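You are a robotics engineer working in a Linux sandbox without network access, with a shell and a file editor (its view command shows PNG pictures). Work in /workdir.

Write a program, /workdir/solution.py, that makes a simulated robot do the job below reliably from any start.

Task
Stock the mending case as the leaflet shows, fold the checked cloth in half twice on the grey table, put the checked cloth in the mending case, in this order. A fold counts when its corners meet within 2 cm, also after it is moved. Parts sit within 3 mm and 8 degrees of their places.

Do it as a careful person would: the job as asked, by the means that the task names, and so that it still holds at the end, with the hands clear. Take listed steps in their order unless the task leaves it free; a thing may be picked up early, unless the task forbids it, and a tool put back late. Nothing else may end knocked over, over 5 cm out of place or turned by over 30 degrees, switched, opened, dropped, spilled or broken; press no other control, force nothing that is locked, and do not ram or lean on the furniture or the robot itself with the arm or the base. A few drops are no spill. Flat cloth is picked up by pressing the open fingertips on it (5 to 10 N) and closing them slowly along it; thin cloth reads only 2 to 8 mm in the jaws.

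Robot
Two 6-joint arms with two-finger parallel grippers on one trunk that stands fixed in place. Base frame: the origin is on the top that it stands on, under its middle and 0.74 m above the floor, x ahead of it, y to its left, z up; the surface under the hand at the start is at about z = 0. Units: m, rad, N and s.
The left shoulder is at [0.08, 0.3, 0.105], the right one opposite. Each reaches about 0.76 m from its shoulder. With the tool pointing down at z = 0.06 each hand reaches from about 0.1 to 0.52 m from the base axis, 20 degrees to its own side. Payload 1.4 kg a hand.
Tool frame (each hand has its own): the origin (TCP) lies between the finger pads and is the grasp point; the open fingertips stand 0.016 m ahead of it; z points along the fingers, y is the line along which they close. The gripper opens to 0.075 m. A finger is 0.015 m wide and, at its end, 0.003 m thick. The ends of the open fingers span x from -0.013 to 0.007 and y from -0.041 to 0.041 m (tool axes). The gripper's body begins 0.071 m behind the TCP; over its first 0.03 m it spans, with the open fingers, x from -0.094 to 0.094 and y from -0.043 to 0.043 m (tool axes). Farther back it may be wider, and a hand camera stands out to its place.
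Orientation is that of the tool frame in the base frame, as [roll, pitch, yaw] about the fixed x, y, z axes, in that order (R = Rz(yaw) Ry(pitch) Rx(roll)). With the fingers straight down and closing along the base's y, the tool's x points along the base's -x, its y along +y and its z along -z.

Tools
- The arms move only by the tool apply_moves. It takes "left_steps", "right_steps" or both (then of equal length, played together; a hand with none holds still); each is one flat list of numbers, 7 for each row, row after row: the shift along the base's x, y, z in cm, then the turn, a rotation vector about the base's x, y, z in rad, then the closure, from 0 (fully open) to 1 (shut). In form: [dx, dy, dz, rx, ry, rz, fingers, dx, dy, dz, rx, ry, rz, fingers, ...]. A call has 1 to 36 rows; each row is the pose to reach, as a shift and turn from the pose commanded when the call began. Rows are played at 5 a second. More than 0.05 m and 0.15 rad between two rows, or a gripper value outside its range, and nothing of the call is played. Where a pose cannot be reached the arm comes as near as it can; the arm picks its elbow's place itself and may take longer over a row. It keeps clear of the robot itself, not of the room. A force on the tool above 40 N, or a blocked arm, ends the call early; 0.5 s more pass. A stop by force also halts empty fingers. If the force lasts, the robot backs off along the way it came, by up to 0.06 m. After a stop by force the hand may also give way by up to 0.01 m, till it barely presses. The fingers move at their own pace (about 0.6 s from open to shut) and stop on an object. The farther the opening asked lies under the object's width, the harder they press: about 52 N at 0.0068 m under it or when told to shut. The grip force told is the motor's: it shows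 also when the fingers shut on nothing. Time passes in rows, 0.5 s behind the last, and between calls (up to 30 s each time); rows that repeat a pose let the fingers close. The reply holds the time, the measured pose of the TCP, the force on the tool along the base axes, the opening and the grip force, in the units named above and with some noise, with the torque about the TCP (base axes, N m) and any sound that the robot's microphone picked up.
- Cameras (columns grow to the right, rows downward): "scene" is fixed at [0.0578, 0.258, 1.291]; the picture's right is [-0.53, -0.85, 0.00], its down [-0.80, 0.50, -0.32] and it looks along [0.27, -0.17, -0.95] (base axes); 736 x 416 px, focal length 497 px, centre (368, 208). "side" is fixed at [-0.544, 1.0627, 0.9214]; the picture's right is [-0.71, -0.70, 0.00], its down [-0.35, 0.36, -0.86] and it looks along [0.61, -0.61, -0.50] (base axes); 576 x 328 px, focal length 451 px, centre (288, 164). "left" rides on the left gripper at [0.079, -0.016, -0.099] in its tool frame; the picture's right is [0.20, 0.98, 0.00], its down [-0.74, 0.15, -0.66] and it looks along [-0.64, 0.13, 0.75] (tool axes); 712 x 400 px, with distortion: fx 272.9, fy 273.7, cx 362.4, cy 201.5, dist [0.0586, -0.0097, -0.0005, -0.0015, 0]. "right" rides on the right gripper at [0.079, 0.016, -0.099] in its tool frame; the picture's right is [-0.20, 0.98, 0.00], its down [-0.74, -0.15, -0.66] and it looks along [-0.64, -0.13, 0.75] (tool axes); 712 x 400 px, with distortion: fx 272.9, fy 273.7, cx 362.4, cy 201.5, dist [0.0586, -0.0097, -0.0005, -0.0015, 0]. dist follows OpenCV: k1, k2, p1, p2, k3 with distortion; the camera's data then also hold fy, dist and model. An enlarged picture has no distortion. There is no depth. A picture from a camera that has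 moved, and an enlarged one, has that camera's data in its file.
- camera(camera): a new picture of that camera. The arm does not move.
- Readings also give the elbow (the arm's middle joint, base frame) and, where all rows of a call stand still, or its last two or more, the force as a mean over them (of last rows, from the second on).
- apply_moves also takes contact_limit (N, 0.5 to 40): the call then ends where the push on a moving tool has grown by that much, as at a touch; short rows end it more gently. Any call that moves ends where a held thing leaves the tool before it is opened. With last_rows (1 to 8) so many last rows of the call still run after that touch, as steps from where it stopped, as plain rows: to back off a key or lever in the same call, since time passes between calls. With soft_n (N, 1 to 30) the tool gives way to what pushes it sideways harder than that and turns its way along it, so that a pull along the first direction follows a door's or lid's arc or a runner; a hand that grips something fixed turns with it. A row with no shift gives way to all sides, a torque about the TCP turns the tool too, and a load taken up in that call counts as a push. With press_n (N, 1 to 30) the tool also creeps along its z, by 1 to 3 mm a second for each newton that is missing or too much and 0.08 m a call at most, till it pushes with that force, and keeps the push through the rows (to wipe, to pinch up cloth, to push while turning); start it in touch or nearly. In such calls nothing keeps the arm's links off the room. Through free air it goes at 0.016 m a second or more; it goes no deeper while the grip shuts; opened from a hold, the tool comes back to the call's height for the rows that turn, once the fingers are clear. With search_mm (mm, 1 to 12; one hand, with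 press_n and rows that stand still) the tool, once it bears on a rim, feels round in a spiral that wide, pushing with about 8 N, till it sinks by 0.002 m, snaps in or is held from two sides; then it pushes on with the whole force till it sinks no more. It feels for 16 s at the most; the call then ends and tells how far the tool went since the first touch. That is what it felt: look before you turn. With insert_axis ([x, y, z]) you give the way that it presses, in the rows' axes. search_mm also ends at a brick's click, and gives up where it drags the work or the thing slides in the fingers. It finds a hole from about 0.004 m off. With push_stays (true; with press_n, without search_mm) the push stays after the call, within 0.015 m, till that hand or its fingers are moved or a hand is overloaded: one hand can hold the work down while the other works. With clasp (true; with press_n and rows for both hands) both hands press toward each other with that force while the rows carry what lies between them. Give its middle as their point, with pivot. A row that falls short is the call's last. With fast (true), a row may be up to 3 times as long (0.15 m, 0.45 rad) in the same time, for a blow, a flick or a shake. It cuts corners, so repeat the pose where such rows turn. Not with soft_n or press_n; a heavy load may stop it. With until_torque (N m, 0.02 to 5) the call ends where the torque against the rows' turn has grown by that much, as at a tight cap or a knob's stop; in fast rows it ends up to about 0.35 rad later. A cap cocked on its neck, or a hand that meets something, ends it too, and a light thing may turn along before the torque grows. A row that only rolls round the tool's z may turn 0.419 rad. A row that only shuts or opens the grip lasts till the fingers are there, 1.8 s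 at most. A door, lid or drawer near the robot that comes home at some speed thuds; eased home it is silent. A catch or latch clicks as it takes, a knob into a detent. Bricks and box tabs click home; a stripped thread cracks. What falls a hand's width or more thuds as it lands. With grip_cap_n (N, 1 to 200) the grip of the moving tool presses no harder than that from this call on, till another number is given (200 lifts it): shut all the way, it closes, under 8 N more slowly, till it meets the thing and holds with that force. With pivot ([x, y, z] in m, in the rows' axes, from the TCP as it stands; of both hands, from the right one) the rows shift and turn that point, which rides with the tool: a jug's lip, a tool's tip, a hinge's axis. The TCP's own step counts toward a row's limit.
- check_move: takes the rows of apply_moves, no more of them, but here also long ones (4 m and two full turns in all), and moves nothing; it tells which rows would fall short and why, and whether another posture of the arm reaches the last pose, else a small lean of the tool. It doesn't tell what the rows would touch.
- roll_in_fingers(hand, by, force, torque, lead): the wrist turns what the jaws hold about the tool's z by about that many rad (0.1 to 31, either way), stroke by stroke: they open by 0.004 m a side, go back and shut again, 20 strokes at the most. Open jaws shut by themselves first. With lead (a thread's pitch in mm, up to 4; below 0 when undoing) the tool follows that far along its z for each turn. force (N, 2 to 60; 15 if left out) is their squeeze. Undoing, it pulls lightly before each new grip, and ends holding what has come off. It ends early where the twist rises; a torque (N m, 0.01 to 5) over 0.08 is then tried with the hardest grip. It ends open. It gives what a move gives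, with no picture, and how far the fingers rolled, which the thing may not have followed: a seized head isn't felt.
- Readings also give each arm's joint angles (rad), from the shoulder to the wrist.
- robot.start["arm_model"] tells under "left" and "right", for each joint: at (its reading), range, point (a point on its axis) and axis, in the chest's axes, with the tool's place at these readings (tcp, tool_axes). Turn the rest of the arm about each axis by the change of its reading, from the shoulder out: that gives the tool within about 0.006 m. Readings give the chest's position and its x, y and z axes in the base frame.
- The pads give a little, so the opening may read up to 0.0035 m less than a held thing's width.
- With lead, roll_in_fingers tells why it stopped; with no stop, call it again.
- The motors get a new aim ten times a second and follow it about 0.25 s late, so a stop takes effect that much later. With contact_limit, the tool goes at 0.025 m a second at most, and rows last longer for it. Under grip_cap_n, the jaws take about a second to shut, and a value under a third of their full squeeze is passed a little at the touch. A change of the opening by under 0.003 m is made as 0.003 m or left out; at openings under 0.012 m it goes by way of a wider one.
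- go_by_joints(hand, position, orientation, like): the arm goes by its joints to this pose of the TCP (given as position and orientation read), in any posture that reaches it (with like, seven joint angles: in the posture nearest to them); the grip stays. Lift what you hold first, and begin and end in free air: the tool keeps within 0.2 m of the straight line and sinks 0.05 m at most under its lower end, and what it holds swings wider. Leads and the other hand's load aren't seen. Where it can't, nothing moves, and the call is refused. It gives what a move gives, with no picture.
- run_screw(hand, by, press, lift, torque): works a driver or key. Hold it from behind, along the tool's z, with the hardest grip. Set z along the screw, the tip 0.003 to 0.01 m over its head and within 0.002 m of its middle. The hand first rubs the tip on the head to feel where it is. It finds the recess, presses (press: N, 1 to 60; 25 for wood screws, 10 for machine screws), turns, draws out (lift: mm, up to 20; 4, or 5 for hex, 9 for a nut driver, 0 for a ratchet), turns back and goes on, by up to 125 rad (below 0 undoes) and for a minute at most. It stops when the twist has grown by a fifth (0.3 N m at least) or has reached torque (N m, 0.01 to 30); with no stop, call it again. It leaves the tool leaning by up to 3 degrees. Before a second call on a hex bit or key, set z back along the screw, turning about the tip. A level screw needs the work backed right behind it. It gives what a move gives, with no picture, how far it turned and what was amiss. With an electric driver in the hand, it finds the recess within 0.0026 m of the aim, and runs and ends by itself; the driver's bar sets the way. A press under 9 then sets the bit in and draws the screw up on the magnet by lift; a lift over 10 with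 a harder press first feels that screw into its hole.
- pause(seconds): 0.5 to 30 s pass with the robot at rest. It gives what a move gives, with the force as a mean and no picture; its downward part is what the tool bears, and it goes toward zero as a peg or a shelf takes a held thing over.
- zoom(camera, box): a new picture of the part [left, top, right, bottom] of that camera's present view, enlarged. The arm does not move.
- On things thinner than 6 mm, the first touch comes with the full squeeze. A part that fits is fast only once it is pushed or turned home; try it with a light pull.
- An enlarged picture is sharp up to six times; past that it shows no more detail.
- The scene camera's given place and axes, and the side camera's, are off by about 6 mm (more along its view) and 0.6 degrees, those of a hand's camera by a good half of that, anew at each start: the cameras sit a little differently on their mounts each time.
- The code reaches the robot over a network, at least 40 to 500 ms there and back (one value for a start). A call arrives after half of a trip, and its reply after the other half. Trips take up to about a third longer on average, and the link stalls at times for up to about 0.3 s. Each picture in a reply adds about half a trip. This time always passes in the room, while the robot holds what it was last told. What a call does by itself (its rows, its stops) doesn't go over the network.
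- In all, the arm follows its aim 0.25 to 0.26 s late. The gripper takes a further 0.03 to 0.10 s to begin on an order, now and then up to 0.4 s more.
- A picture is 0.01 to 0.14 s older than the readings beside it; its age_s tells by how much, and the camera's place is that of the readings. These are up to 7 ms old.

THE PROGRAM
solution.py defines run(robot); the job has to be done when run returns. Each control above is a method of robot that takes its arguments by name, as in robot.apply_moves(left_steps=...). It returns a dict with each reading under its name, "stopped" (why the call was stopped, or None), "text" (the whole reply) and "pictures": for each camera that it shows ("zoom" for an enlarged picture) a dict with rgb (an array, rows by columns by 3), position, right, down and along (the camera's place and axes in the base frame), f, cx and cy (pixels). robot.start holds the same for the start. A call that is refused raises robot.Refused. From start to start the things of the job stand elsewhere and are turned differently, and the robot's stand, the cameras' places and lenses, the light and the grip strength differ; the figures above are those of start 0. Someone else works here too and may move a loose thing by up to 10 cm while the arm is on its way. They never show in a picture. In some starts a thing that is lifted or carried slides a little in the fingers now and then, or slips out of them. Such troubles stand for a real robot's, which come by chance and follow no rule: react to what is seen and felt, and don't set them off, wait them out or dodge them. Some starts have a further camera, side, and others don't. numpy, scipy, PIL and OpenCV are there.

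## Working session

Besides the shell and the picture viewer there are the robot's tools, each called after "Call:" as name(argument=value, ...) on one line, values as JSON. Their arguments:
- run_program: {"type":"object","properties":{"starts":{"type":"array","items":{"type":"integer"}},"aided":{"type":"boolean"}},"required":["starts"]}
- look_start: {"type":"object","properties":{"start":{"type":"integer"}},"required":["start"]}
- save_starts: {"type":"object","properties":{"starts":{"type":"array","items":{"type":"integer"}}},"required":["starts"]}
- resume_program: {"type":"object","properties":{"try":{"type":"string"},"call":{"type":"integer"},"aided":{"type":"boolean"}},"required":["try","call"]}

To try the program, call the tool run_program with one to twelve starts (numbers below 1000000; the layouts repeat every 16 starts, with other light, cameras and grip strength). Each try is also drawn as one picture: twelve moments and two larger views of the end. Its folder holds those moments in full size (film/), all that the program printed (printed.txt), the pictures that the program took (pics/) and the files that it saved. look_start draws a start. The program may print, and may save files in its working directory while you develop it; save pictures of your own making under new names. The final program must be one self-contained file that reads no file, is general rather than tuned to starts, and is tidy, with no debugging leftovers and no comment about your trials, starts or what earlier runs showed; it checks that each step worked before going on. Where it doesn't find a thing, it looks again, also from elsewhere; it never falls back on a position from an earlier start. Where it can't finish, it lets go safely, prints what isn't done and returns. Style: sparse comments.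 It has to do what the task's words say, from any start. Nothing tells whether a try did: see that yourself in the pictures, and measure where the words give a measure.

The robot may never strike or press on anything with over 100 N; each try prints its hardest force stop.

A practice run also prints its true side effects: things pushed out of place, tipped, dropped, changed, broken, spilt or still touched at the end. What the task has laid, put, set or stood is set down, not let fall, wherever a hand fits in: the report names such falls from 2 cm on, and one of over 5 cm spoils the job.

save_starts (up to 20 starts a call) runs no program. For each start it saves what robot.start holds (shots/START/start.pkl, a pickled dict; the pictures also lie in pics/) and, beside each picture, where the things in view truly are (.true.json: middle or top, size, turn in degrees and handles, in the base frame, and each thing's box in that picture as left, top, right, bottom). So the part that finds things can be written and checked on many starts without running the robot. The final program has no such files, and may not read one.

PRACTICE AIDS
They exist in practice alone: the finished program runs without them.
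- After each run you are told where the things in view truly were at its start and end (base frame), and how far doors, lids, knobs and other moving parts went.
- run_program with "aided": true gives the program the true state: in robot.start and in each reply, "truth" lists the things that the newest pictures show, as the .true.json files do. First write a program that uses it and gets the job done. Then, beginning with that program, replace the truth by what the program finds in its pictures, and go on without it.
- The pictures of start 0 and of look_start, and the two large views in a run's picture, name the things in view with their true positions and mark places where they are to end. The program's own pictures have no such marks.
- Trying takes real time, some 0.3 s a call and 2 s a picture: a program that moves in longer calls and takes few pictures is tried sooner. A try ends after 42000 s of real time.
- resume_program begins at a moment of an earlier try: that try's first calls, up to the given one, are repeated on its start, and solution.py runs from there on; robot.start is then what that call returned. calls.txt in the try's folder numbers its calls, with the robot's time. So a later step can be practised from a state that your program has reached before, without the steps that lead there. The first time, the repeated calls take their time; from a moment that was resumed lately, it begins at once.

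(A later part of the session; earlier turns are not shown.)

```bash
cd /workdir && cat src/4_parts.py
```

```text
# --------------------------------------------------------------- the parts

NEAR, FAR, FLANK = range(3)
ALWAYS, TOP_SEEN, TOP_HIDDEN, FOOT_SEEN = range(4)


class Shape:
    """A round part: its outline and coloured patches as a camera sees them (sizes given in mm)."""

    def __init__(self, radius, height, width, reach, arcs, flanks, patches):
        self.radius, self.height, self.width, self.reach = np.array([radius, height, width, reach]) / 1e3
        rows = [(r, z, share, kind, when, 0, step) for r, z, kind, when, step in arcs
                for share in np.linspace(-.88, .88, 4 + int(r))]
        rows += [(r, z, side, FLANK, ALWAYS, (r1 - r0) / (z1 - z0), 0) for r0, z0, r1, z1 in flanks
                 for r, z in np.linspace([r0, z0], [r1, z1], 3 + int((z1 - z0) / 3)) for side in (1, -1)]
        self.edge = np.array(rows) / [1e3, 1e3, 1, 1, 1, 1, 1]
        self.args = arcs, flanks, patches  #D
        self.colours = [colour for colour, *_ in patches]
        self.patch = np.array([(r / 1e3, z / 1e3, share, kind, when, 0, i)
                               for i, (_, r, heights, kind, when) in enumerate(patches)
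                               for z in heights for share in (-.55, 0, .55)])

    def lay_out(self, rows, foot, axis, eye):
        """Points, tangents and visibility of rows for each guess of foot and axis."""
        foot, axis = foot[:, None], axis[:, None]
        r, z, share, kind, when, slope = rows.T[:6]
        above = ((eye - foot) * axis).sum(-1)
        aside = eye - foot - above[..., None] * axis
        limit = np.arccos(np.minimum(r / norm(aside), 1))
        angle = np.where(kind == FAR, PI + share * (PI - limit), share * limit)[..., None]
        facing = unit(aside)
        sideways = np.cross(axis, facing)
        cosine, sine = np.cos(angle), np.sin(angle)
        out = cosine * facing + sine * sideways
        tangents = np.where((kind == FLANK)[:, None], axis + slope[:, None] * out,
                            cosine * sideways - sine * facing)
        top = above > self.height + .1 * norm(aside)
        shown = ((when == ALWAYS) | (when == TOP_SEEN) & top | (when == TOP_HIDDEN) & ~top
                 | (when == FOOT_SEEN) & (above < 0))
        return foot + r[:, None] * out + z[:, None] * axis, tangents, shown


def spool(thread):
    return Shape(12.6, 34, 24.5, 14,
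                 [(12.25, 33.85, FAR, TOP_SEEN, 0), (11.95, 33.9, NEAR, TOP_SEEN, 1),
                  (12, 33.9, NEAR, TOP_HIDDEN, 0), (3.3, 34, NEAR, TOP_SEEN, 1), (3.3, 34, FAR, TOP_SEEN, 1),
                  (12.5, 31.7, NEAR, ALWAYS, -1), (11.4, 2.9, NEAR, ALWAYS, 1),
                  (12.6, 1.9, NEAR, ALWAYS, 0), (12.2, 0, FAR, FOOT_SEEN, 0)],
                 [(11.6, 6, 11.7, 26)],
                 [(thread, 11.7, (7, 14, 21), NEAR, ALWAYS), ('white', 8.5, (34,), FAR, TOP_SEEN)])


SHAPES = {thread: spool(thread) for thread in THREADS}
SHAPES['pin pot'] = Shape(
    14.6, 26, 29, 12,
    [(14.5, 25.3, FAR, TOP_SEEN, 0), (13.55, 26.1, NEAR, TOP_SEEN, 1), (13.6, 26, NEAR, TOP_HIDDEN, 0),
     (14.55, 18.15, NEAR, ALWAYS, 0), (13.85, 1, NEAR, ALWAYS, 0), (13.5, .3, FAR, FOOT_SEEN, 0)],
    [(13.95, 3, 14.05, 14), (14.6, 20, 14.6, 24)],
    [('red', 14.5, (22,), NEAR, ALWAYS), ('red', 10, (26,), FAR, TOP_SEEN),
     ('clear', 14, (5, 11), NEAR, ALWAYS)])
SHAPES['tape measure'] = Shape(
    18, 16, 36, 8.5,
    [(17.75, 15.6, FAR, TOP_SEEN, 0), (16.85, 16.1, NEAR, TOP_SEEN, 1), (17.2, 16, NEAR, TOP_HIDDEN, 0),
     (17.75, .9, NEAR, ALWAYS, 0), (17.5, .3, FAR, FOOT_SEEN, 0)],
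    [(17.95, 2, 17.95, 14)],
    [('yellow', 18, (4, 11), NEAR, ALWAYS), ('yellow', 13, (16,), FAR, TOP_SEEN)])
SHAPES['thimble'] = Shape(
    9.1, 22, 17, 12,
    [(9, .3, NEAR, ALWAYS, 0), (9, .2, FAR, FOOT_SEEN, 0), (5, 22.3, FAR, TOP_SEEN, 0),
     (4.95, 22.3, NEAR, ALWAYS, 0)],
    [(8.65, 4, 8.2, 15)],
    [('gold', 8.3, (4, 10, 16), NEAR, ALWAYS), ('gold', 3, (22,), FAR, TOP_SEEN)])
SHAPES['needle tube'] = Shape(
    8.1, 61.5, 16, 30,
    [(6.5, 61.6, FAR, TOP_SEEN, 0), (6.55, 61.6, NEAR, TOP_SEEN, 1), (6.6, 61.6, NEAR, TOP_HIDDEN, 0),
     (8, 42.15, NEAR, ALWAYS, -1), (7.6, 0, NEAR, ALWAYS, 0), (7.45, 0, FAR, FOOT_SEEN, 0)],
    [(7.85, 3, 8, 40), (8.05, 45, 8.05, 58)],
    [('green', 7.9, (6, 17, 28, 38), NEAR, ALWAYS), ('clear', 8, (49, 56), NEAR, ALWAYS)])


class Part:
    """A part with the middle of its foot and its axis."""

    def __init__(self, name, foot, axis=Z, merit=1.):
        self.name, self.shape, self.foot, self.axis, self.merit = name, SHAPES[name], foot, axis, merit
        self.known = False
    def __repr__(self): return f'{self.name}{np.round(self.foot * 1000, 1)}{np.round(self.axis, 2)}{self.merit:.2f}'  #D

    @property
    def middle(self):
        return self.foot + self.axis * self.shape.height / 2

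    def moved(self, frame):
        return Part(self.name, apply(frame, self.foot), frame[:3, :3] @ self.axis, self.merit)

    def distance(self, points):
        return rod_distance(points, self.foot, self.axis, self.shape.radius, self.shape.height)

    def balls(self):
        """Small balls round the part's side."""
        side = unit(np.cross(self.axis, X if abs(self.axis[0]) < .7 else Y))
        rim = ring(0 * Z, self.shape.radius - .002, 8)[0][:, :2] @ [side, np.cross(self.axis, side)]
        return np.array([[*self.foot + self.axis * height + out, .002] for out in rim
                         for height in np.linspace(.002, self.shape.height - .002, 3)])

    def hides(self, points, eye):
        rays = points[:, None] + unit(eye - points)[:, None] * np.arange(0, .13, .003)[:, None]
        return self.distance(rays).min(1) < .002

    def outline(self, eye):
        points, tangents, shown = self.shape.lay_out(self.shape.edge, self.foot[None], self.axis[None], eye)
        return points[0], tangents[0], shown[0]


def colour_merit(view, shape, feet, axes):
    points, _, shown = shape.lay_out(shape.patch, feet, axes, view.eye)
    pixels = view.project(points)
    merit = 1.
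    for i, colour in enumerate(shape.colours):
        group = shape.patch[:, 6] == i
        share = (lookup(view.colour(colour) * view.free, pixels[:, group])).mean(1)
        merit = merit * np.where(shown[:, group].any(1), .3 + .7 * share if i else share, .85)
    return merit


def part_merit(view, shape, feet, axes):
    points, tangents, shown = shape.lay_out(shape.edge[::2], feet, axes, view.eye)
    agreement, in_view = alignment(view, points, tangents)
    outline = (agreement * (shown & in_view)).sum(1) / shown.sum(1)
    return outline * np.sqrt(colour_merit(view, shape, feet, axes))


def best_guess(view, name, feet, axes):
    axes = np.broadcast_to(axes, feet.shape)
    merit = part_merit(view, SHAPES[name], feet, axes)
    best = merit.argmax()
    return Part(name, feet[best], axes[best], merit[best])


def find_standing(view, name, spots, tries=12):
    """Upright parts of this kind near any of the spots on the table."""
    shape = SHAPES[name]
    spots = spots[view.shows(view.project(spots + shape.height / 2 * Z))]
    if not len(spots):
        return []
    merit = colour_merit(view, shape, spots, np.broadcast_to(Z, spots.shape))
    if name in THREADS:
        light = np.log(view.soft.mean(2) + 10)
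        tops = spots + shape.height * Z
        rim = lookup(light, view.project(tops[:, None] + ring(0 * Z, .008, 6)[0]))
        merit *= np.clip(.15 + 4 * (rim.min(1) - lookup(light, view.project(tops))), .05, 1)
    found = []
    while len(found) < tries and merit.max() > .03:
        spot = spots[merit.argmax()]
        merit[norm(spots - spot) < .012] = 0
        found.append(best_guess(view, name, spot + grid(span(.005, .001), span(.005, .001), [0]), Z))
    return [part for part in found if part.merit > .2]


def fit_part(view, part, depth_doubt, tilt_doubt, reach=.002):
    """The part fitted to its edges, with the share of them that fit as its merit."""
    ray = unit(part.middle - view.eye)

    def changed(change):
        axis = unit(part.axis + np.cross(change[3:], part.axis))
        return Part(part.name, part.middle + change[:3] - axis * part.shape.height / 2, axis)

    change = np.zeros(6)
    for reach in (reach, .0015, .0008, .0005):
        points, tangents, shown = changed(change).outline(view.eye)
        steps = np.outer(part.shape.edge[:, 6], np.ones(3))
        found, pixels, across = view.edges(points[shown], tangents[shown], reach, steps[shown])
        noise = max(.5, reach * view.scale(part.middle) / 4)
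        used = np.flatnonzero(shown)[found]

        def misses(change):
            miss = ((view.project(changed(change).outline(view.eye)[0][used]) - pixels) * across).sum(1)
            return np.r_[np.sign(miss) * np.sqrt(np.log1p((miss / noise) ** 2)),
                         change[:3] / .02, change[:3] @ ray / depth_doubt, change[3:] / tilt_doubt]
        fit = least_squares(misses, change, x_scale=[.001] * 3 + [.03] * 3, max_nfev=15)
        change = fit.x
    fitted = changed(change)
    fitted.merit = (abs(fit.fun[:-7]) < 1.2).sum() / max(view.shows(view.project(points[shown])).sum(), .6 * shown.sum())
    return fitted


def distinct(parts):
    """The best of the guesses that share a place."""
    kept = []
    for part in sorted(parts, key=lambda part: -part.merit):
        if all(norm(part.middle - other.middle) > .017 for other in kept):
            kept.append(part)
    return kept
```

```bash
cd /workdir && cat src/5_robot.py
```

```text
# --------------------------------------------------------------- the robot

PLAY = np.array([.003, .0015, .0015, .005, .005, .005])
QUIVER = np.array([.004, .012, -.011, .011, .005, 0])
BULK = np.array([[-.005, 0, -.012, .045], [-.04, 0, -.065, .065], [-.044, 0, -.13, .04],
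                 [.03, 0, -.11, .025], [.088, 0, -.11, .035]])


def picture_frame(picture):
    axes = np.array([picture['right'], picture['down'], picture['along']]).T
    return pose(picture['position'], Rotation.from_matrix(axes).as_matrix())


def screened(points, eye, centres, radii):
    """Which points lie behind any of the balls."""
    along = unit(points - eye) @ (centres - eye).T
    aside = norm(centres - eye) ** 2 - along ** 2
    return ((aside < radii ** 2) & (along > 0) & (along < norm(points - eye)[:, None])).any(1)


class Camera:
    def __init__(self, rig, name):
        self.rig, self.name = rig, name
        picture = rig.call('camera', camera=name)['pictures'][name]
        self.frame, self.size = picture_frame(picture), np.array(picture['rgb'].shape[1::-1])
        self.focal, self.centre = picture['f'], np.array([picture['cx'], picture['cy']])
        self.cast = tint(grey_of(picture['rgb'])) - TABLE_TINT

    def pixels(self, local):
        return self.centre + self.focal * local[..., :2] / np.maximum(local[..., 2:], .005)

    def take(self, frame, screens, points=None):
        """A view of the points, or of all that the camera sees, and the frame given with it."""
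        middle = half = self.size / 2
        if points is not None:
            pixels = np.clip(self.pixels(apply(inverse(frame), points)), 0, self.size)
            half = half * max((np.ptp(pixels, axis=0) / self.size).max(), 1 / 6)
            middle = np.clip((pixels.min(0) + pixels.max(0)) / 2, half, self.size - half)
        box = np.r_[middle - half, middle + half].round().astype(int).tolist()
        picture = self.rig.call('zoom', camera=self.name, box=box)['pictures']['zoom']
        view = View(picture['rgb'], picture['f'], (picture['cx'], picture['cy']), frame, self.cast, screens)
        return view, picture_frame(picture)


class Arm:
    """One arm. Poses are true ones; only aim, the commanded pose, is in the motors' terms."""

    def __init__(self, rig, side):
        self.rig, self.room, self.side, self.root = rig, rig.room, side, ROOTS[side]
        self.camera = Camera(rig, side)
        self.take_reading()
        self.aim = self.read_pose
        self.mount = self.given_mount = inverse(self.aim) @ self.camera.frame
        self.offsets = np.zeros(6)
        self.opening = OPEN
        self.held = None
        self.mirror = np.array([1, 1 if side == 'right' else -1, 1, 1])

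    def read(self, key):
        return np.array(self.rig.reading[f'{self.side}_{key}'], float)

    def take_reading(self):
        self.read_pose = pose(self.read('position'), Rotation.from_euler('xyz', self.read('orientation')).as_matrix())

    def read_joints(self):
        return backward(ROOTS[self.side], self.read_pose)

    def true_joints(self, read_pose):
        joints = backward(ROOTS[self.side], read_pose) + self.offsets
        return joints + sag(joints)

    @property
    def joints(self):
        return self.true_joints(self.read_pose)

    @property
    def tool(self):
        return forward(self.root, self.joints)

    @property
    def goal(self):
        return forward(self.root, self.true_joints(self.aim))

    @property
    def gap(self):
        return float(self.read('finger_gap'))

    @property
    def other(self):
        return self.rig.left if self is self.rig.right else self.rig.right

    def outward(self, point):
        return unit(flat(point - place(self.root)))

    def reaches(self, tools, margin=.015):
        return in_range(backward(self.root, tools) - self.offsets, margin)

    def aim_for(self, tools):
        joints = backward(self.root, np.array(tools))
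        return forward(ROOTS[self.side], joints - sag(joints - sag(joints)) - self.offsets)

    def look(self, points=None):
        fingers = [[[x, side * (self.gap / 2 + y), z] for x, z in FINGER for y in (0, finger_thickness(z))]
                   for side in (1, -1)]
        body = grid([-.098, 0], [-.06, .06], [-.064, -.09])
        screens = [apply(inverse(self.mount), corners) for corners in (*fingers, body)]
        view, given = self.camera.take(self.tool @ self.mount, screens, points)
        self.read_pose = given @ inverse(self.given_mount)
        view.frame = self.tool @ self.mount
        keep(view, self.camera)  #D
        return view

    def bulk(self, joints):
        """Centres and radii of a few large balls that hold the whole arm."""
        sets = (*LINK_BALLS, BULK)
        centres = [apply(frame, balls[:, :3]) for frame, balls in zip(links(self.root, joints), sets)]
        return np.concatenate(centres, -2), np.vstack(sets)[:, 3]

    def clearance(self, tools, gap=None, held=None, without=None, alone=False):
        """The least room round the arm at each tool pose; -1 where it is out of reach."""
        joints = backward(self.root, np.array(tools))
        reached = in_range(joints - self.offsets)
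        room = np.full(len(joints), -1.)
        if not reached.any():
            return room
        frames = links(self.root, joints[reached])
        hand = np.vstack([finger_balls(max(self.gap, self.opening) if gap is None else gap),
                          HAND_BALLS * self.mirror])
        if held is not None:
            hand = np.vstack([hand, held.balls()])
        sets = (*LINK_BALLS, hand)
        points = np.concatenate([apply(frame, balls[:, :3]) for frame, balls in zip(frames, sets)], 1)
        around = np.minimum(self.room.distance(points, without), points[..., 2] + .004) - np.vstack(sets)[:, 3]
        near = [around.min(1), self_clearance(self.side, joints[reached], hand)]
        if not alone:
            (mine, radii), (theirs, _) = self.bulk(joints[reached]), self.other.bulk(self.other.joints)
            near.append((norm(mine[:, :, None] - theirs) - radii - radii[:, None]).min((1, 2)))
        room[reached] = np.min(near, 0)
        return room

    def sweep(self, stops):
        """Closely spaced tool poses on a way through the stops along which the joints turn evenly."""
        way = [stops[:1]]
        for start, end in zip(stops, stops[1:]):
            first, last = backward(self.root, np.array([start, end]))
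            count = int((abs(last - first) * [.4, .4, .4, .3, .2, .13]).sum() / .012) + 2
            tools = forward(self.root, np.linspace(first, last, count))
            tools[:, 2, 3] = np.maximum(tools[:, 2, 3], np.linspace(start[2, 3], end[2, 3], count))
            way.append(tools[1:])
        return np.concatenate(way)

    def raised(self, tool, height):
        """A reachable pose above the tool, leaning out or drawn in where it has to be."""
        outward = self.outward(place(tool))
        choices = np.array([nudged(tool, np.r_[height * Z - pull * outward, lean * np.cross(outward, Z)])
                            for pull in (0, .02, .05, .1) for lean in (0, .15, .3, .5, .8)])
        return next(iter(choices[self.reaches(choices, .03)]), tool)

    def ways(self, start, end):
        yield [start, end]
        for height in (.05, .07, .09, .11, .13, .16, .2):
            yield [start, *(self.raised(tool, max(height - tool[2, 3], 0)) for tool in (start, end)), end]
        ends = backward(self.root, np.array([start, end]))
        for spread in np.linspace(.1, .7, 120):
            first, last = forward(self.root, ends + self.rig.random.normal(0, spread, (2, 6)) * [1, 1, 1, 1, .3, 1])
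            yield [start, self.raised(first, .04), self.raised(last, .04), end]

    def travel(self, end, margin=.014):
        """Go to a pose through free air."""
        start = self.tool
        at_ends = np.maximum(self.clearance([start, end], held=self.held), -.01) - .002
        for stops in self.ways(start, end):
            if (self.clearance(stops[1:], held=self.held) < min(0, *at_ends)).any():
                continue
            way = self.sweep(stops)
            gone = np.r_[0, np.cumsum(norm(np.diff(place(way), axis=0)))]
            needed = np.minimum(margin, np.minimum(at_ends[0] + .15 * gone, at_ends[1] + .15 * (gone[-1] - gone)))
            if (self.clearance(way, held=self.held) >= needed)[gone > .004].all() and self.allows(paced(way)):
                return self.follow(paced(way))
        raise Trouble(f'the {self.side} arm has no free way')

    def allows(self, tools, opening=None):
        """Whether the robot's own check passes these rows."""
        tools = np.array(tools)[np.unique(np.linspace(0, len(tools) - 1, 30).astype(int))]
        steps = self.steps(self.aim_for(tools), np.full(len(tools), self.opening if opening is None else opening))
        text = self.rig.call('check_move', **steps)['text']
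        dev('check', text[:200], level=1 if 'fall short' in text else 3)  #D
        return 'fall short' not in text

    def steps(self, aims, openings):
        turns = rotvec(aims @ inverse(self.aim))
        for last, turn in zip(turns, turns[1:]):
            if norm(turn - last) > PI:
                turn -= 2 * PI * unit(turn)
        rows = np.c_[100 * (place(aims) - place(self.aim)), turns, np.clip(1 - openings / OPEN, 0, 1)]
        return {f'{self.side}_steps': rows.ravel().tolist()}

    def follow(self, tools, openings=None, **options):
        return self.rig.play({self: (tools, openings)}, **options)

    def glide(self, end, step=.015, **options):
        return self.follow(line(self.goal, end, step) + [end], **options)

    def withdraw(self, distance=.055):
        """Draw the hand back along its fingers, or lift it where that is out of reach."""
        end = backed(self.goal, distance)
        self.glide(end if self.reaches(end, 0) else self.raised(self.goal, distance), .01)

    def quiver(self, tools, strengths):
        """Follow the poses with a small shake of all joints, which cancels their friction."""
        shake = np.outer(strengths * (-1) ** np.arange(len(tools)), QUIVER)
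        self.follow([*forward(self.root, backward(self.root, np.array(tools)) + shake), tools[-1], tools[-1]])

    def settle(self, end, step=.015):
        way = line(self.goal, end, step)
        self.quiver(way + [end] * 8, np.r_[np.zeros(len(way)), np.linspace(1.9, .5, 8)])

    def set_opening(self, opening, rows=2, **options):
        start = min(self.gap, OPEN) if self.opening < self.gap - .002 else self.opening
        openings = np.r_[np.linspace(start, opening, rows + 1)[1:], opening, opening]
        return self.follow([self.goal] * len(openings), openings, **options)

    def retake_aim(self):
        """Command the present pose anew: pressing and stops leave the commanded one uncertain."""
        self.aim = self.read_pose
        with suppress(Trouble):
            self.rig.call('go_by_joints', hand=self.side, position=self.read('position').tolist(),
                          orientation=self.read('orientation').tolist(), like=self.read('joint angles').tolist())

    def viewpoints(self, target, distances, count=400, margin=.02):
        """Free tool poses from which the camera has the target in front of the fingers."""
        draw = self.rig.random.uniform
        yaw = heading(self.outward(target)) + draw(-1.9, 1.9, count) * draw(.2, 1, count)
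        tilts = rot(draw(-.4, .4, (count, 3)) * [1, 1, 0])
        matrices = tilts @ hand_down(yaw, draw(-.35, .35, count))
        sight = place(self.mount) + np.outer(draw(*distances, count), self.mount[:3, :3] @ unit(Z - .33 * Y))
        tools = pose(target - (matrices @ sight[..., None])[..., 0], matrices)
        return tools[self.clearance(tools, held=self.held) > margin]

    def sees(self, tools, points):
        """Which points the camera has in view, beside the fingers, at each tool pose."""
        shares = self.camera.pixels(apply(inverse(tools @ self.mount), points)) / self.camera.size
        across, down = abs(shares[..., 0] - .5), shares[..., 1]
        return (across < .45) & (down > .06) & (down < .38 + across)

    def effort(self, tools):
        return abs(backward(self.root, tools) - self.joints) @ [1, 1, .7, .5, .5, .3]

    def go_to_any(self, tools):
        for tool in tools[:8]:
            with suppress(Trouble):
                return self.travel(tool)
        raise Trouble(f'the {self.side} arm cannot get there')

    def stand_aside(self, points):
        """Leave the scene camera's sight of the points."""
        joints = np.array([[swing, *posture, 0, 0] for swing in span(1.8, .15) for posture in
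                           ((-.5, .15, -.6), (-.9, .35, -.45), (-.3, -.3, -.7), (-.5, -.7, -.9), (.1, .1, -.9))])
        tools = np.concatenate([[self.tool], forward(self.root, joints)])
        tools = tools[self.clearance(tools, held=self.held) > .03]
        hidden = [screened(points, place(self.rig.scene.frame), centres, radii + .015).mean()
                  for centres, radii in map(self.bulk, backward(self.root, tools))]
        self.go_to_any(tools[np.argsort(np.array(hidden) + .002 * self.effort(tools))])

    def calibrate(self, sightings):
        """Fit joint offsets, camera mount and root to pairs of joint readings and camera frames."""
        readings, cameras = map(np.array, zip(*sightings))
        doubt = np.r_[[.04] * 6, [.004] * 3, [.006] * 3, .02, .02, .005, .012, .012, 1e-4]

        def model(unknown):
            return unknown[:6], nudged(self.given_mount, unknown[6:12]), nudged(ROOTS[self.side], unknown[12:])

        def misses(shares):
            offsets, mount, root = model(shares * doubt)
            miss = backward(root, cameras @ inverse(mount)) - readings - offsets - sag(readings + offsets)
            miss = np.nan_to_num(miss / PLAY, nan=50)
            return np.r_[(miss / (1 + (norm(miss)[:, None] / 6) ** 2) ** .4).ravel(), shares]
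        fit = least_squares(misses, np.zeros(18))
        self.offsets, self.mount, self.root = model(fit.x * doubt)
        dev('calibrated', self.side, fit.x * doubt * 1000, 'rms', np.sqrt((fit.fun[:-18].reshape(-1, 6) ** 2).mean(0)) * PLAY * 1000, level=1 if len(sightings) > 8 else 2)  #D


def paced(way, step=.035, turn=.12):
    """Rows along closely spaced poses, slow at both ends."""
    strides = np.maximum(norm(np.diff(place(way), axis=0)) / step, norm(rotvec(way[1:] @ inverse(way[:-1]))) / turn)
    gone = np.r_[0, np.cumsum(strides + 1e-9)]
    count = int(gone[-1]) + 4
    speeds = np.minimum(np.minimum(np.arange(count) + 1, count - np.arange(count)), 4)
    marks = np.interp(np.cumsum(speeds) / speeds.sum() * gone[-1], gone, np.arange(len(way)))
    places = np.array([np.interp(marks, np.arange(len(way)), axis) for axis in place(way).T]).T
    turns = Slerp(np.arange(len(way)), Rotation.from_matrix(way[:, :3, :3]))(marks)
    return [*pose(places, turns.as_matrix()), way[-1]]


class Rig:
    """The robot with its arms and cameras."""

    def __init__(self, robot):
        self.robot, self.reading, self.room = robot, robot.start, Room()
        self.random = np.random.default_rng(0)
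        self.scene = Camera(self, 'scene')
        self.left, self.right = self.arms = Arm(self, 'left'), Arm(self, 'right')

    def call(self, control, **arguments):
        try:
            reply = getattr(self.robot, control)(**arguments)
        except self.robot.Refused as refusal:
            dev('REFUSED', control, str(refusal))  #D
            raise Trouble(f'the robot refused {control}: {refusal}') from None
        if 'right_position' in reply:
            self.reading = reply
            for arm in self.arms:
                arm.take_reading()
        note_call(self, control, arguments, reply)  #D
        return reply

    def play(self, plans, **options):
        """Play poses and openings, given for each arm that moves. Returns whether a touch ended them."""
        rows = {}
        for arm, (tools, openings) in plans.items():
            if np.isnan(backward(arm.root, np.array(tools))).any():
                raise Trouble(f'the {arm.side} arm is too short')
            rows[arm] = arm.aim_for(tools), np.broadcast_to(arm.opening if openings is None else openings, len(tools))
        count = len(tools)
        for some in np.array_split(np.arange(count), -(-count // 24)):
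            steps = {}
            for arm, (aims, openings) in rows.items():
                steps.update(arm.steps(aims[some], openings[some]))
            reply = self.call('apply_moves', **steps, **options)
            short = 'out of reach' in reply['text']
            for arm, (aims, openings) in rows.items():
                arm.aim, arm.opening = aims[some[-1]], openings[some[-1]]
                if reply['stopped'] or short and norm(place(arm.aim) - place(arm.read_pose)) > .015:
                    arm.aim = arm.read_pose
                    if 'contact_limit' not in options:
                        raise Stopped(reply['stopped'] or f'the {arm.side} arm fell short')
            if reply['stopped']:
                return True
        return False

    def look(self, points=None):
        """A view from the scene camera with the arms masked out."""
        screens = [ring(centre, radius, 10)[0] for arm in self.arms for centres, radii in [arm.bulk(arm.joints)]
                   for centre, radius in zip(apply(inverse(self.scene.frame), centres), radii)]
        view, _ = self.scene.take(self.scene.frame, screens, points)
        keep(view, self.scene)  #D
        return view


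def varied(arm, tools, seen):
    """The tool poses, first those whose posture differs most from the postures seen."""
    joints = backward(arm.root, tools)
    novelty = np.min([norm((joints - old) * [1.5, 1.5, 1, 1, 1.5, .45]) for old in seen], 0)
    return tools[np.argsort(.12 * arm.effort(tools) - novelty)]


def calibrate_on_case(arm, centre):
    """Calibrate an arm on views of the case, taken from all over the area round centre."""
    case, draw = arm.room.case, arm.rig.random.uniform
    board = apply(case, grid([0, .06], [-.1, 0, .1], [BOARD]))
    sightings, postures = [], []
    arm.set_opening(.015)
    for _ in range(22):
        places = centre + draw([-.15, -.18, .125 if len(sightings) < 3 else .105], [.15, .18, .19], (2500, 3))
        yaws = heading(board.mean(0) + .1 * arm.outward(centre) - places) + draw(-2, 2, 2500)
        tools = pose(places, rot(draw(-.4, .4, (2500, 3)) * [1, 1, 0]) @ hand_down(yaws, draw(-.3, .7, 2500)))
        tools = tools[arm.sees(tools, board).all(1)]
        tools = tools[arm.clearance(tools) > .035]
        arm.go_to_any(varied(arm, tools, postures) if postures else tools[np.argsort(arm.effort(tools))])
        postures.append(arm.joints)
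        view = arm.look(apply(case, rectangle(-.05, .3, .14, 0)) if len(sightings) > 2 else None)
        camera = fit_case(view, spot_case(view, case) if len(sightings) < 5 else case, .008)
        if camera is not None:
            sightings.append((arm.read_joints(), case @ camera))
            arm.calibrate(sightings)
        if len(sightings) == 11:
            break
    if len(sightings) < 5:
        raise Trouble(f'the {arm.side} hand does not see the case well enough')


def learn_room(rig):
    """Find table, leaflet and case, and calibrate the scene camera and both arms on the case."""
    room = rig.room

    def find_furniture(view):
        (room.table, _), (leaflet, merit) = find_table(view), find_leaflet(view)
        room.leaflet = leaflet if merit > .35 else None
        dev('table', place(room.table), 'leaflet', place(leaflet), merit)  #D

    find_furniture(rig.look())
    for sideways in (-.25, 0, -.45, .25):
        area = grid(np.linspace(.18, .55, 8), sideways + span(.24, .04), [0])
        for arm in rig.arms:
            arm.stand_aside(area)
        overview = rig.look()
        room.case = find_case(overview)
        if room.case is not None:
            break
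    else:
        raise Trouble('the mending case was not found')
    from_scene = fit_case(rig.look(apply(room.case, rectangle(-.05, .32, .14, 0))), room.case, .006)
    if from_scene is not None:
        seen = rig.scene.frame @ inverse(from_scene)
        room.case = pose(place(room.case), rot(heading(seen[:3, 0]) * Z))
        overview.frame = rig.scene.frame = room.case @ from_scene
    find_furniture(overview)
    calibrate_on_case(rig.left, apply(room.case, [.06, .34, 0]))
    rig.left.stand_aside(grid(np.linspace(.1, .55, 8), np.linspace(-.4, .35, 12), [0]))
    calibrate_on_case(rig.right, apply(room.case, [.07, -.05, 0]))
```

```bash
cd /workdir && cat src/6_stock.py
```

```text
# ---------------------------------------------------------------- stocking

ORDER = ('pin pot', 'tape measure', 'thimble', 'needle tube', 'teal', 'orange', 'pink', 'grey', 'brown')
PINCH = np.array([0, 0, .009])


def around(part, spare):
    return part.middle + grid(*[[-1, 1]] * 3) * (abs(part.axis) * part.shape.height / 2 + part.shape.radius * .7 + spare)


class Stocker:
    """Finds the parts and sets them into the case with the right hand."""

    def __init__(self, rig):
        self.rig, self.room, self.arm = rig, rig.room, rig.right
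        self.spots = self.room.free_spots(.003)
        self.unseen = np.ones(len(self.spots))
        self.searches = self.failures = 0

    def detect(self, view, spots, names=ORDER):
        view = view.reduced(2500 / np.median(view.scale(spots))) if len(spots) else view
        return distinct([part for name in names for part in find_standing(view, name, spots, 5)])

    def note(self, view, within=np.inf):
        """Add what is new in the view to the room."""
        near = (norm(self.spots - view.eye) < within) & view.shows(view.project(self.spots + .02 * Z))
        self.unseen[near] *= .2
        for part in self.detect(view, self.spots[near]):
            if part.merit > .42 and not any(old.distance(part.middle) < .012 or old.hides(part.middle[None], view.eye)
                                            for old in self.room.parts):
                self.room.parts.append(part)
                dev('noted', part)  #D

    def search(self):
        """Look where least has been seen, in turn with the scene camera and with the hand."""
        arm = self.arm
        interest = self.unseen * np.exp(-(norm(self.spots - apply(self.room.case, [.1, -.18, 0])) / .45) ** 4)
        sample = self.rig.random.choice(self.spots, 300, p=interest / interest.sum())
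        if self.searches % 3 == 0:
            arm.stand_aside(sample)
            for x in (-.08, .25):
                self.note(self.rig.look(apply(self.room.case, [x, -.16, 0] + grid([-.19, .19], [-.22, .22], [0]))))
        else:
            tools = np.concatenate([arm.viewpoints(spot, (.24, .34), 25, .03) for spot in sample[:30]])
            tools = tools[tools[:, 2, 3] > .11]
            covered = arm.sees(tools, sample) & (norm(sample - place(tools @ arm.mount)[:, None]) < .4)
            arm.go_to_any(tools[np.argsort(-covered.sum(1))])
            self.note(arm.look(), .5)
        self.searches += 1

    def inspect(self, part):
        """Name a part from a close and slanting view, or strike it off."""
        arm = self.arm
        tools = arm.viewpoints(part.middle, (.19, .3), 600)
        tools = tools[tools[:, 2, 3] > .1]
        eyes = place(tools @ arm.mount)
        steepness = np.maximum(unit(eyes - part.middle)[:, 2] - .8, 0)
        arm.go_to_any(tools[np.argsort(arm.effort(tools) + 40 * steepness - 6 * self.room.in_sight(part, eyes))])
        self.room.parts.remove(part)
        found = self.detect(arm.look(around(part, .025)), part.foot * [1, 1, 0] + grid(span(.018, .003), span(.018, .003), [0]))
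        dev('inspected', part, found)  #D
        if found and found[0].merit > .5:
            for old in self.room.parts:
                old.known &= old.name != found[0].name
            self.room.parts[:] = [old for old in self.room.parts if norm(old.middle - found[0].middle) > .017]
            self.room.parts.append(found[0])
            found[0].known = True

    def find(self, name):
        def likelihood(part):
            return part.merit + (part.name == name) + 2 * (part.name in THREADS and name in THREADS or part.name == name)

        last_search = self.searches + 9
        for _ in range(40):
            for part in self.room.parts:
                if part.known and part.name == name:
                    return part
            doubtful = [part for part in self.room.parts if not part.known and likelihood(part) > 2]
            if doubtful:
                self.inspect(max(doubtful, key=likelihood))
            elif self.searches < last_search:
                self.search()
        raise Trouble('it was not found')

    def seat(self, name, mouth=False):
        x, y, top, bottom = SEATS[name]
        return apply(self.room.case, [x, y, top if mouth else bottom])

    def holds(self, part, leans, spare, without=None):
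        """Tool poses that hold an upright part, with their leans and costs, the cheapest first."""
        arm = self.arm
        turns, leans = grid(span(2, .1), leans).T
        matrices = hand_down(heading(arm.outward(part.foot)) + turns, leans)
        tools = pose(part.foot + (part.shape.reach + TIP - PINCH[2]) * Z - matrices @ PINCH, matrices)
        room = np.min([arm.clearance(each, part.shape.width + spare, without=without)
                       for each in (tools, backed(tools, .025), backed(tools, .05), shifted(tools, .04 * Z))], 0)
        costs = 2 * abs(leans - .1) + .4 * abs(turns) + .02 / np.clip(room, 1e-4, .012)
        order = [i for i in np.argsort(costs) if room[i] > .001]
        return tools[order], leans[order], costs[order]

    def choose_grasp(self, part):
        """A grasp and its opening; if possible one in which the part can go straight to its seat."""
        all_leans = np.arange(-.5, .81, .1)
        _, leans, costs = self.holds(Part(part.name, self.seat(part.name)), all_leans, .008, part)
        seat_costs = dict(zip(leans[::-1], costs[::-1]))
        options = [(cost + seat_costs.get(lean, 50) + .02 / spare, tool, spare)
                   for spare in (.028, .016) for tool, lean, cost in zip(*self.holds(part, all_leans, spare, part))]
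        if not options:
            raise Trouble('it cannot be reached')
        cost, tool, spare = min(options, key=lambda option: option[0] + self.failures * self.rig.random.uniform(0, 4))
        dev('grasp', cost, backward(self.arm.root, tool), 'lean', np.arccos(-tool[2, 2]), spare)  #D
        return tool, part.shape.width + spare

    def sight(self, part, reach):
        """The upright part as the hand camera sees it now; it is struck off if it has gone."""
        view = self.arm.look(around(part, reach + .006))
        rough = view.reduced(2500 / view.scale(part.middle))
        guess = best_guess(rough, part.name, part.foot + grid(span(reach, .002), span(reach, .002), span(.006, .006)), part.axis)
        guess = best_guess(rough, part.name, guess.foot + grid(*[span(.004, .001)] * 3), part.axis)
        fitted = fit_part(view, guess, .005, .002) if guess.merit > .2 else guess
        dev('sighted', part, guess, fitted)  #D
        if fitted.merit < .35:
            self.room.parts.remove(part)
            self.lose(part)
            raise Trouble('it is no longer where it was')
        shift, part.foot = fitted.foot - part.foot, fitted.foot
        return shift

    def pick(self, part):
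        arm = self.arm
        grasp, opening = self.choose_grasp(part)
        arm.set_opening(opening)
        arm.travel(backed(grasp, .05))
        self.note(arm.look(), .28)
        grasp = shifted(grasp, self.sight(part, .016))
        if arm.clearance([grasp], without=part)[0] < -.004:
            raise Trouble('something is in the way')
        arm.glide(backed(grasp, .045))
        arm.settle(grasp, .01)
        for _ in range(3):
            grasp = shifted(grasp, self.sight(part, .008))
            miss = apply(inverse(grasp) @ arm.tool, PINCH) - PINCH
            dev('grasp miss', miss * 1000)  #D
            if (abs(miss) < .002).all():
                break
            arm.settle(shifted(arm.goal, -grasp[:3, :3] @ miss))
        arm.set_opening(part.shape.width - .002, 5, grip_cap_n=25)
        arm.set_opening(0, 1)
        if abs(arm.gap - part.shape.width + .001) > .005:
            raise Trouble('the fingers did not close on it')
        self.room.parts.remove(part)
        arm.held = part.moved(inverse(arm.tool))
        arm.held.foot[1] = 0
        self.check_hold()
        arm.glide(shifted(arm.goal, .022 * Z), .008)

    def check_hold(self):
        """Measure how the part sits in the fingers."""
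        arm, held = self.arm, self.arm.held
        if arm.gap < held.shape.width - .006:
            raise Trouble('it slipped out of the fingers')
        view = arm.look(around(held.moved(arm.tool), .008))
        fitted = fit_part(view, held.moved(arm.tool), 3e-5, .001)
        if fitted.merit < .62:
            dev('not as held', fitted.moved(inverse(arm.tool)))  #D
            slides = grid(span(.012, .0015), span(.6, .075), span(.018, .0015))
            axes = rot(slides * Y) @ held.axis
            feet = held.middle + slides * [1, 0, 1] - axes * held.shape.height / 2
            guess = best_guess(view.reduced(2000 / view.scale(fitted.middle)), held.name, apply(arm.tool, feet),
                               axes @ arm.tool[:3, :3].T)
            slid = max((fit_part(view, each, .0003, .02) for each in (fitted, guess)), key=lambda part: part.merit)
            if slid.merit > fitted.merit + .12:
                fitted = slid
        dev('held', fitted.moved(inverse(arm.tool)), level=1 if norm(fitted.foot - held.moved(arm.tool).foot) > .0004 else 2)  #D
        if fitted.merit < .3:
            raise Trouble('it is not seen in the fingers')
        arm.held = fitted.moved(inverse(arm.tool))

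    def see_case(self, last):
        """The case's frame as the arm has it in its present posture."""
        arm = self.arm
        view, held = arm.look(), [arm.held.moved(arm.tool)] if arm.held else []
        for doubt in (.002, .005) if last is not self.room.case else (.004, .0015):
            camera = fit_case(view, last, doubt, self.room.parts + held)
            if camera is not None:
                return view.frame @ inverse(camera)
        dev('NO CASE FIT')  #D
        return last

    def held_in_case(self, case):
        """The held part in the case's frame, and that frame seen anew."""
        self.check_hold()
        case = self.see_case(case)
        part = self.arm.held.moved(inverse(case) @ self.arm.tool)
        dev('in case', part, 'off', (part.foot - SEATS[part.name][:3]) * 1000, 'drift', (apply(case, SEATS[part.name][:3]) - self.seat(part.name, True)) * 1000)  #D
        return part, case

    def standing_poses(self, foot):
        """Tool poses that stand the held part there, the best first, and the room round them."""
        arm, held = self.arm, self.arm.held
        turns = span(2, .1)
        matrices = hand_down(heading(arm.outward(foot)) + turns, np.arctan2(-held.axis[0], -held.axis[2]))
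        tools = pose(foot - matrices @ held.foot, matrices)
        room = np.min([arm.clearance(each, held.shape.width + .008)
                       for each in (tools, backed(tools, .025), backed(tools, .05), shifted(tools, .04 * Z))], 0)
        order = [i for i in np.argsort(.4 * abs(turns) + .02 / np.clip(room, 1e-4, .012)) if room[i] > -.001]
        return tools[order], room[order]

    def insert(self):
        arm, name = self.arm, self.arm.held.name
        x, y, top, bottom = SEATS[name]
        arm.go_to_any(shifted(self.standing_poses(self.seat(name))[0], (top - bottom + .016) * Z))
        part, case = self.held_in_case(self.room.case)
        for _ in range(3):
            upright = rot(case[:3, :3] @ np.cross(part.axis, Z))
            hover = pose(apply(case, [x, y, top + .004]), upright) @ pose(-apply(case, part.foot)) @ arm.tool
            if arm.clearance([hover, shifted(hover, (bottom - top - .004) * Z)]).min() < -.003:
                raise Trouble('it has turned in the fingers')
            arm.settle(hover)
            part, case = self.held_in_case(case)
            if part.axis[2] > np.cos(.035):
                break
        hover = shifted(hover, case[:3, :3] @ ([x, y, top + .003] - part.foot))
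        for attempt in range(12):
            arm.settle(hover)
            arm.quiver(line(hover, shifted(hover, -.0085 * Z), rows=10), 1.15)
            part, case = self.held_in_case(case)
            if part.foot[2] < top - .003:
                break
            if part.axis[2] < np.cos(.12) or norm(part.foot - [x, y, top]) > .008:
                raise Trouble('it has slid in the fingers')
            eye = apply(inverse(case), place(arm.tool @ arm.mount))
            on_rim = eye + (part.foot - eye) * (top - .0003 - eye[2]) / (part.foot[2] - eye[2])
            scatter = rot(2.4 * attempt * Z) @ X * .0005 * np.sqrt(max(attempt - 1, 0))
            hover = shifted(hover, case[:3, :3] @ flat([x, y, top] - on_rim + scatter) * .8)
            dev('on rim', (on_rim - [x, y, top]) * 1000)  #D
        else:
            raise Trouble('it does not go in')
        dev('PECKS', name, attempt + 1)  #D
        for _ in range(3):
            arm.quiver(line(arm.goal, shifted(arm.goal, (bottom - .004 - part.foot[2]) * Z), .002, rows=6), 1.1)
            part, case = self.held_in_case(case)
            if part.foot[2] < bottom + .0015:
                break
        arm.glide(shifted(arm.goal, (arm.tool[2, 3] - arm.goal[2, 3]) * Z))
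        self.check_seat(self.release(), case)

    def check_seat(self, part, case):
        case = self.see_case(case)
        view = self.arm.look(around(part, .008))
        view.frame = self.room.case @ inverse(case) @ view.frame
        seen = fit_part(view, Part(part.name, self.seat(part.name)), .0001, .02)
        dev('SEATED', seen, (seen.foot - self.seat(part.name)) * 1000)  #D
        if seen.merit < .4 or norm(seen.foot - self.seat(part.name)) > .0017 or seen.axis[2] < np.cos(.1):
            raise Trouble('it does not sit in its place')
        part.foot, part.axis = self.seat(part.name), Z

    def release(self):
        arm, part = self.arm, self.arm.held.moved(self.arm.tool)
        arm.held, part.known = None, True
        self.room.parts.append(part)
        arm.set_opening(part.shape.width + .01, 3)
        arm.withdraw()
        if norm(place(arm.goal) - place(arm.tool)) > .009:
            arm.retake_aim()
        return part

    def set_aside(self):
        """Stand the held part on a free spot within easy reach, to take it anew."""
        arm, room = self.arm, self.room
        spots = self.spots[(self.unseen < .3) & (apply(inverse(room.case), self.spots)[:, 1] < .06)]
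        spots = np.vstack([spots[::23], apply(room.case, TRAY_MIDDLE + grid(span(.06, .03), span(.06, .03), [0]))])
        ease = (np.minimum(room.distance(spots + .03 * Z), .06) - .5 * abs(norm(spots - flat(place(arm.root))) - .3)
                - .1 * norm(spots - place(arm.tool)) + room.on_table(spots, .05))
        for spot in spots[np.argsort(-ease)[:150:5]]:
            tools, clear = self.standing_poses(spot)
            if len(tools) and clear[0] > .002:
                dev('ASIDE', spot)  #D
                arm.go_to_any(shifted(tools, .02 * Z))
                self.check_hold()
                height = arm.held.moved(arm.tool).balls()[:, 2].min() - .002 - spot[2]
                arm.quiver(line(arm.goal, shifted(arm.tool, -(height + .003) * Z), .002), 1)
                return self.release()
        raise Trouble('there is no room to set it down')

    def recover(self):
        """Get the hand free and empty after a step that did not work."""
        arm = self.arm
        if norm(place(arm.goal) - place(arm.tool)) > .009 or arm.aim is arm.read_pose:
            arm.retake_aim()
        if arm.held is not None and arm.gap > .006:
            arm.glide(arm.raised(arm.goal, .03), .008)
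            with suppress(Trouble):
                self.check_hold()
            self.set_aside()
            return
        if arm.held is not None:
            self.lose(arm.held.moved(arm.tool))
            arm.held = None
        if arm.tool[2, 3] < .07:
            arm.set_opening(min(arm.gap + .012, OPEN))
            arm.withdraw()

    def lose(self, part):
        dev('LOST', part)  #D
        self.unseen[norm(self.spots - part.foot) < .13], self.searches = 1, 0

    def stock(self, name):
        for self.failures in range(7):
            try:
                if self.failures:
                    self.recover()
                self.pick(self.find(name))
                return self.insert()
            except Trouble as trouble:
                reason = str(trouble)
                dev('TROUBLE', name, reason)  #D
        raise Trouble(f'{name}: {reason}')

    def stock_all(self):
        while len(self.room.parts) < len(ORDER) and self.searches < 5:
            self.search()
        for name in ORDER:
            save_state(self, self.rig, name[:4].strip())  #D
            self.stock(name)
```

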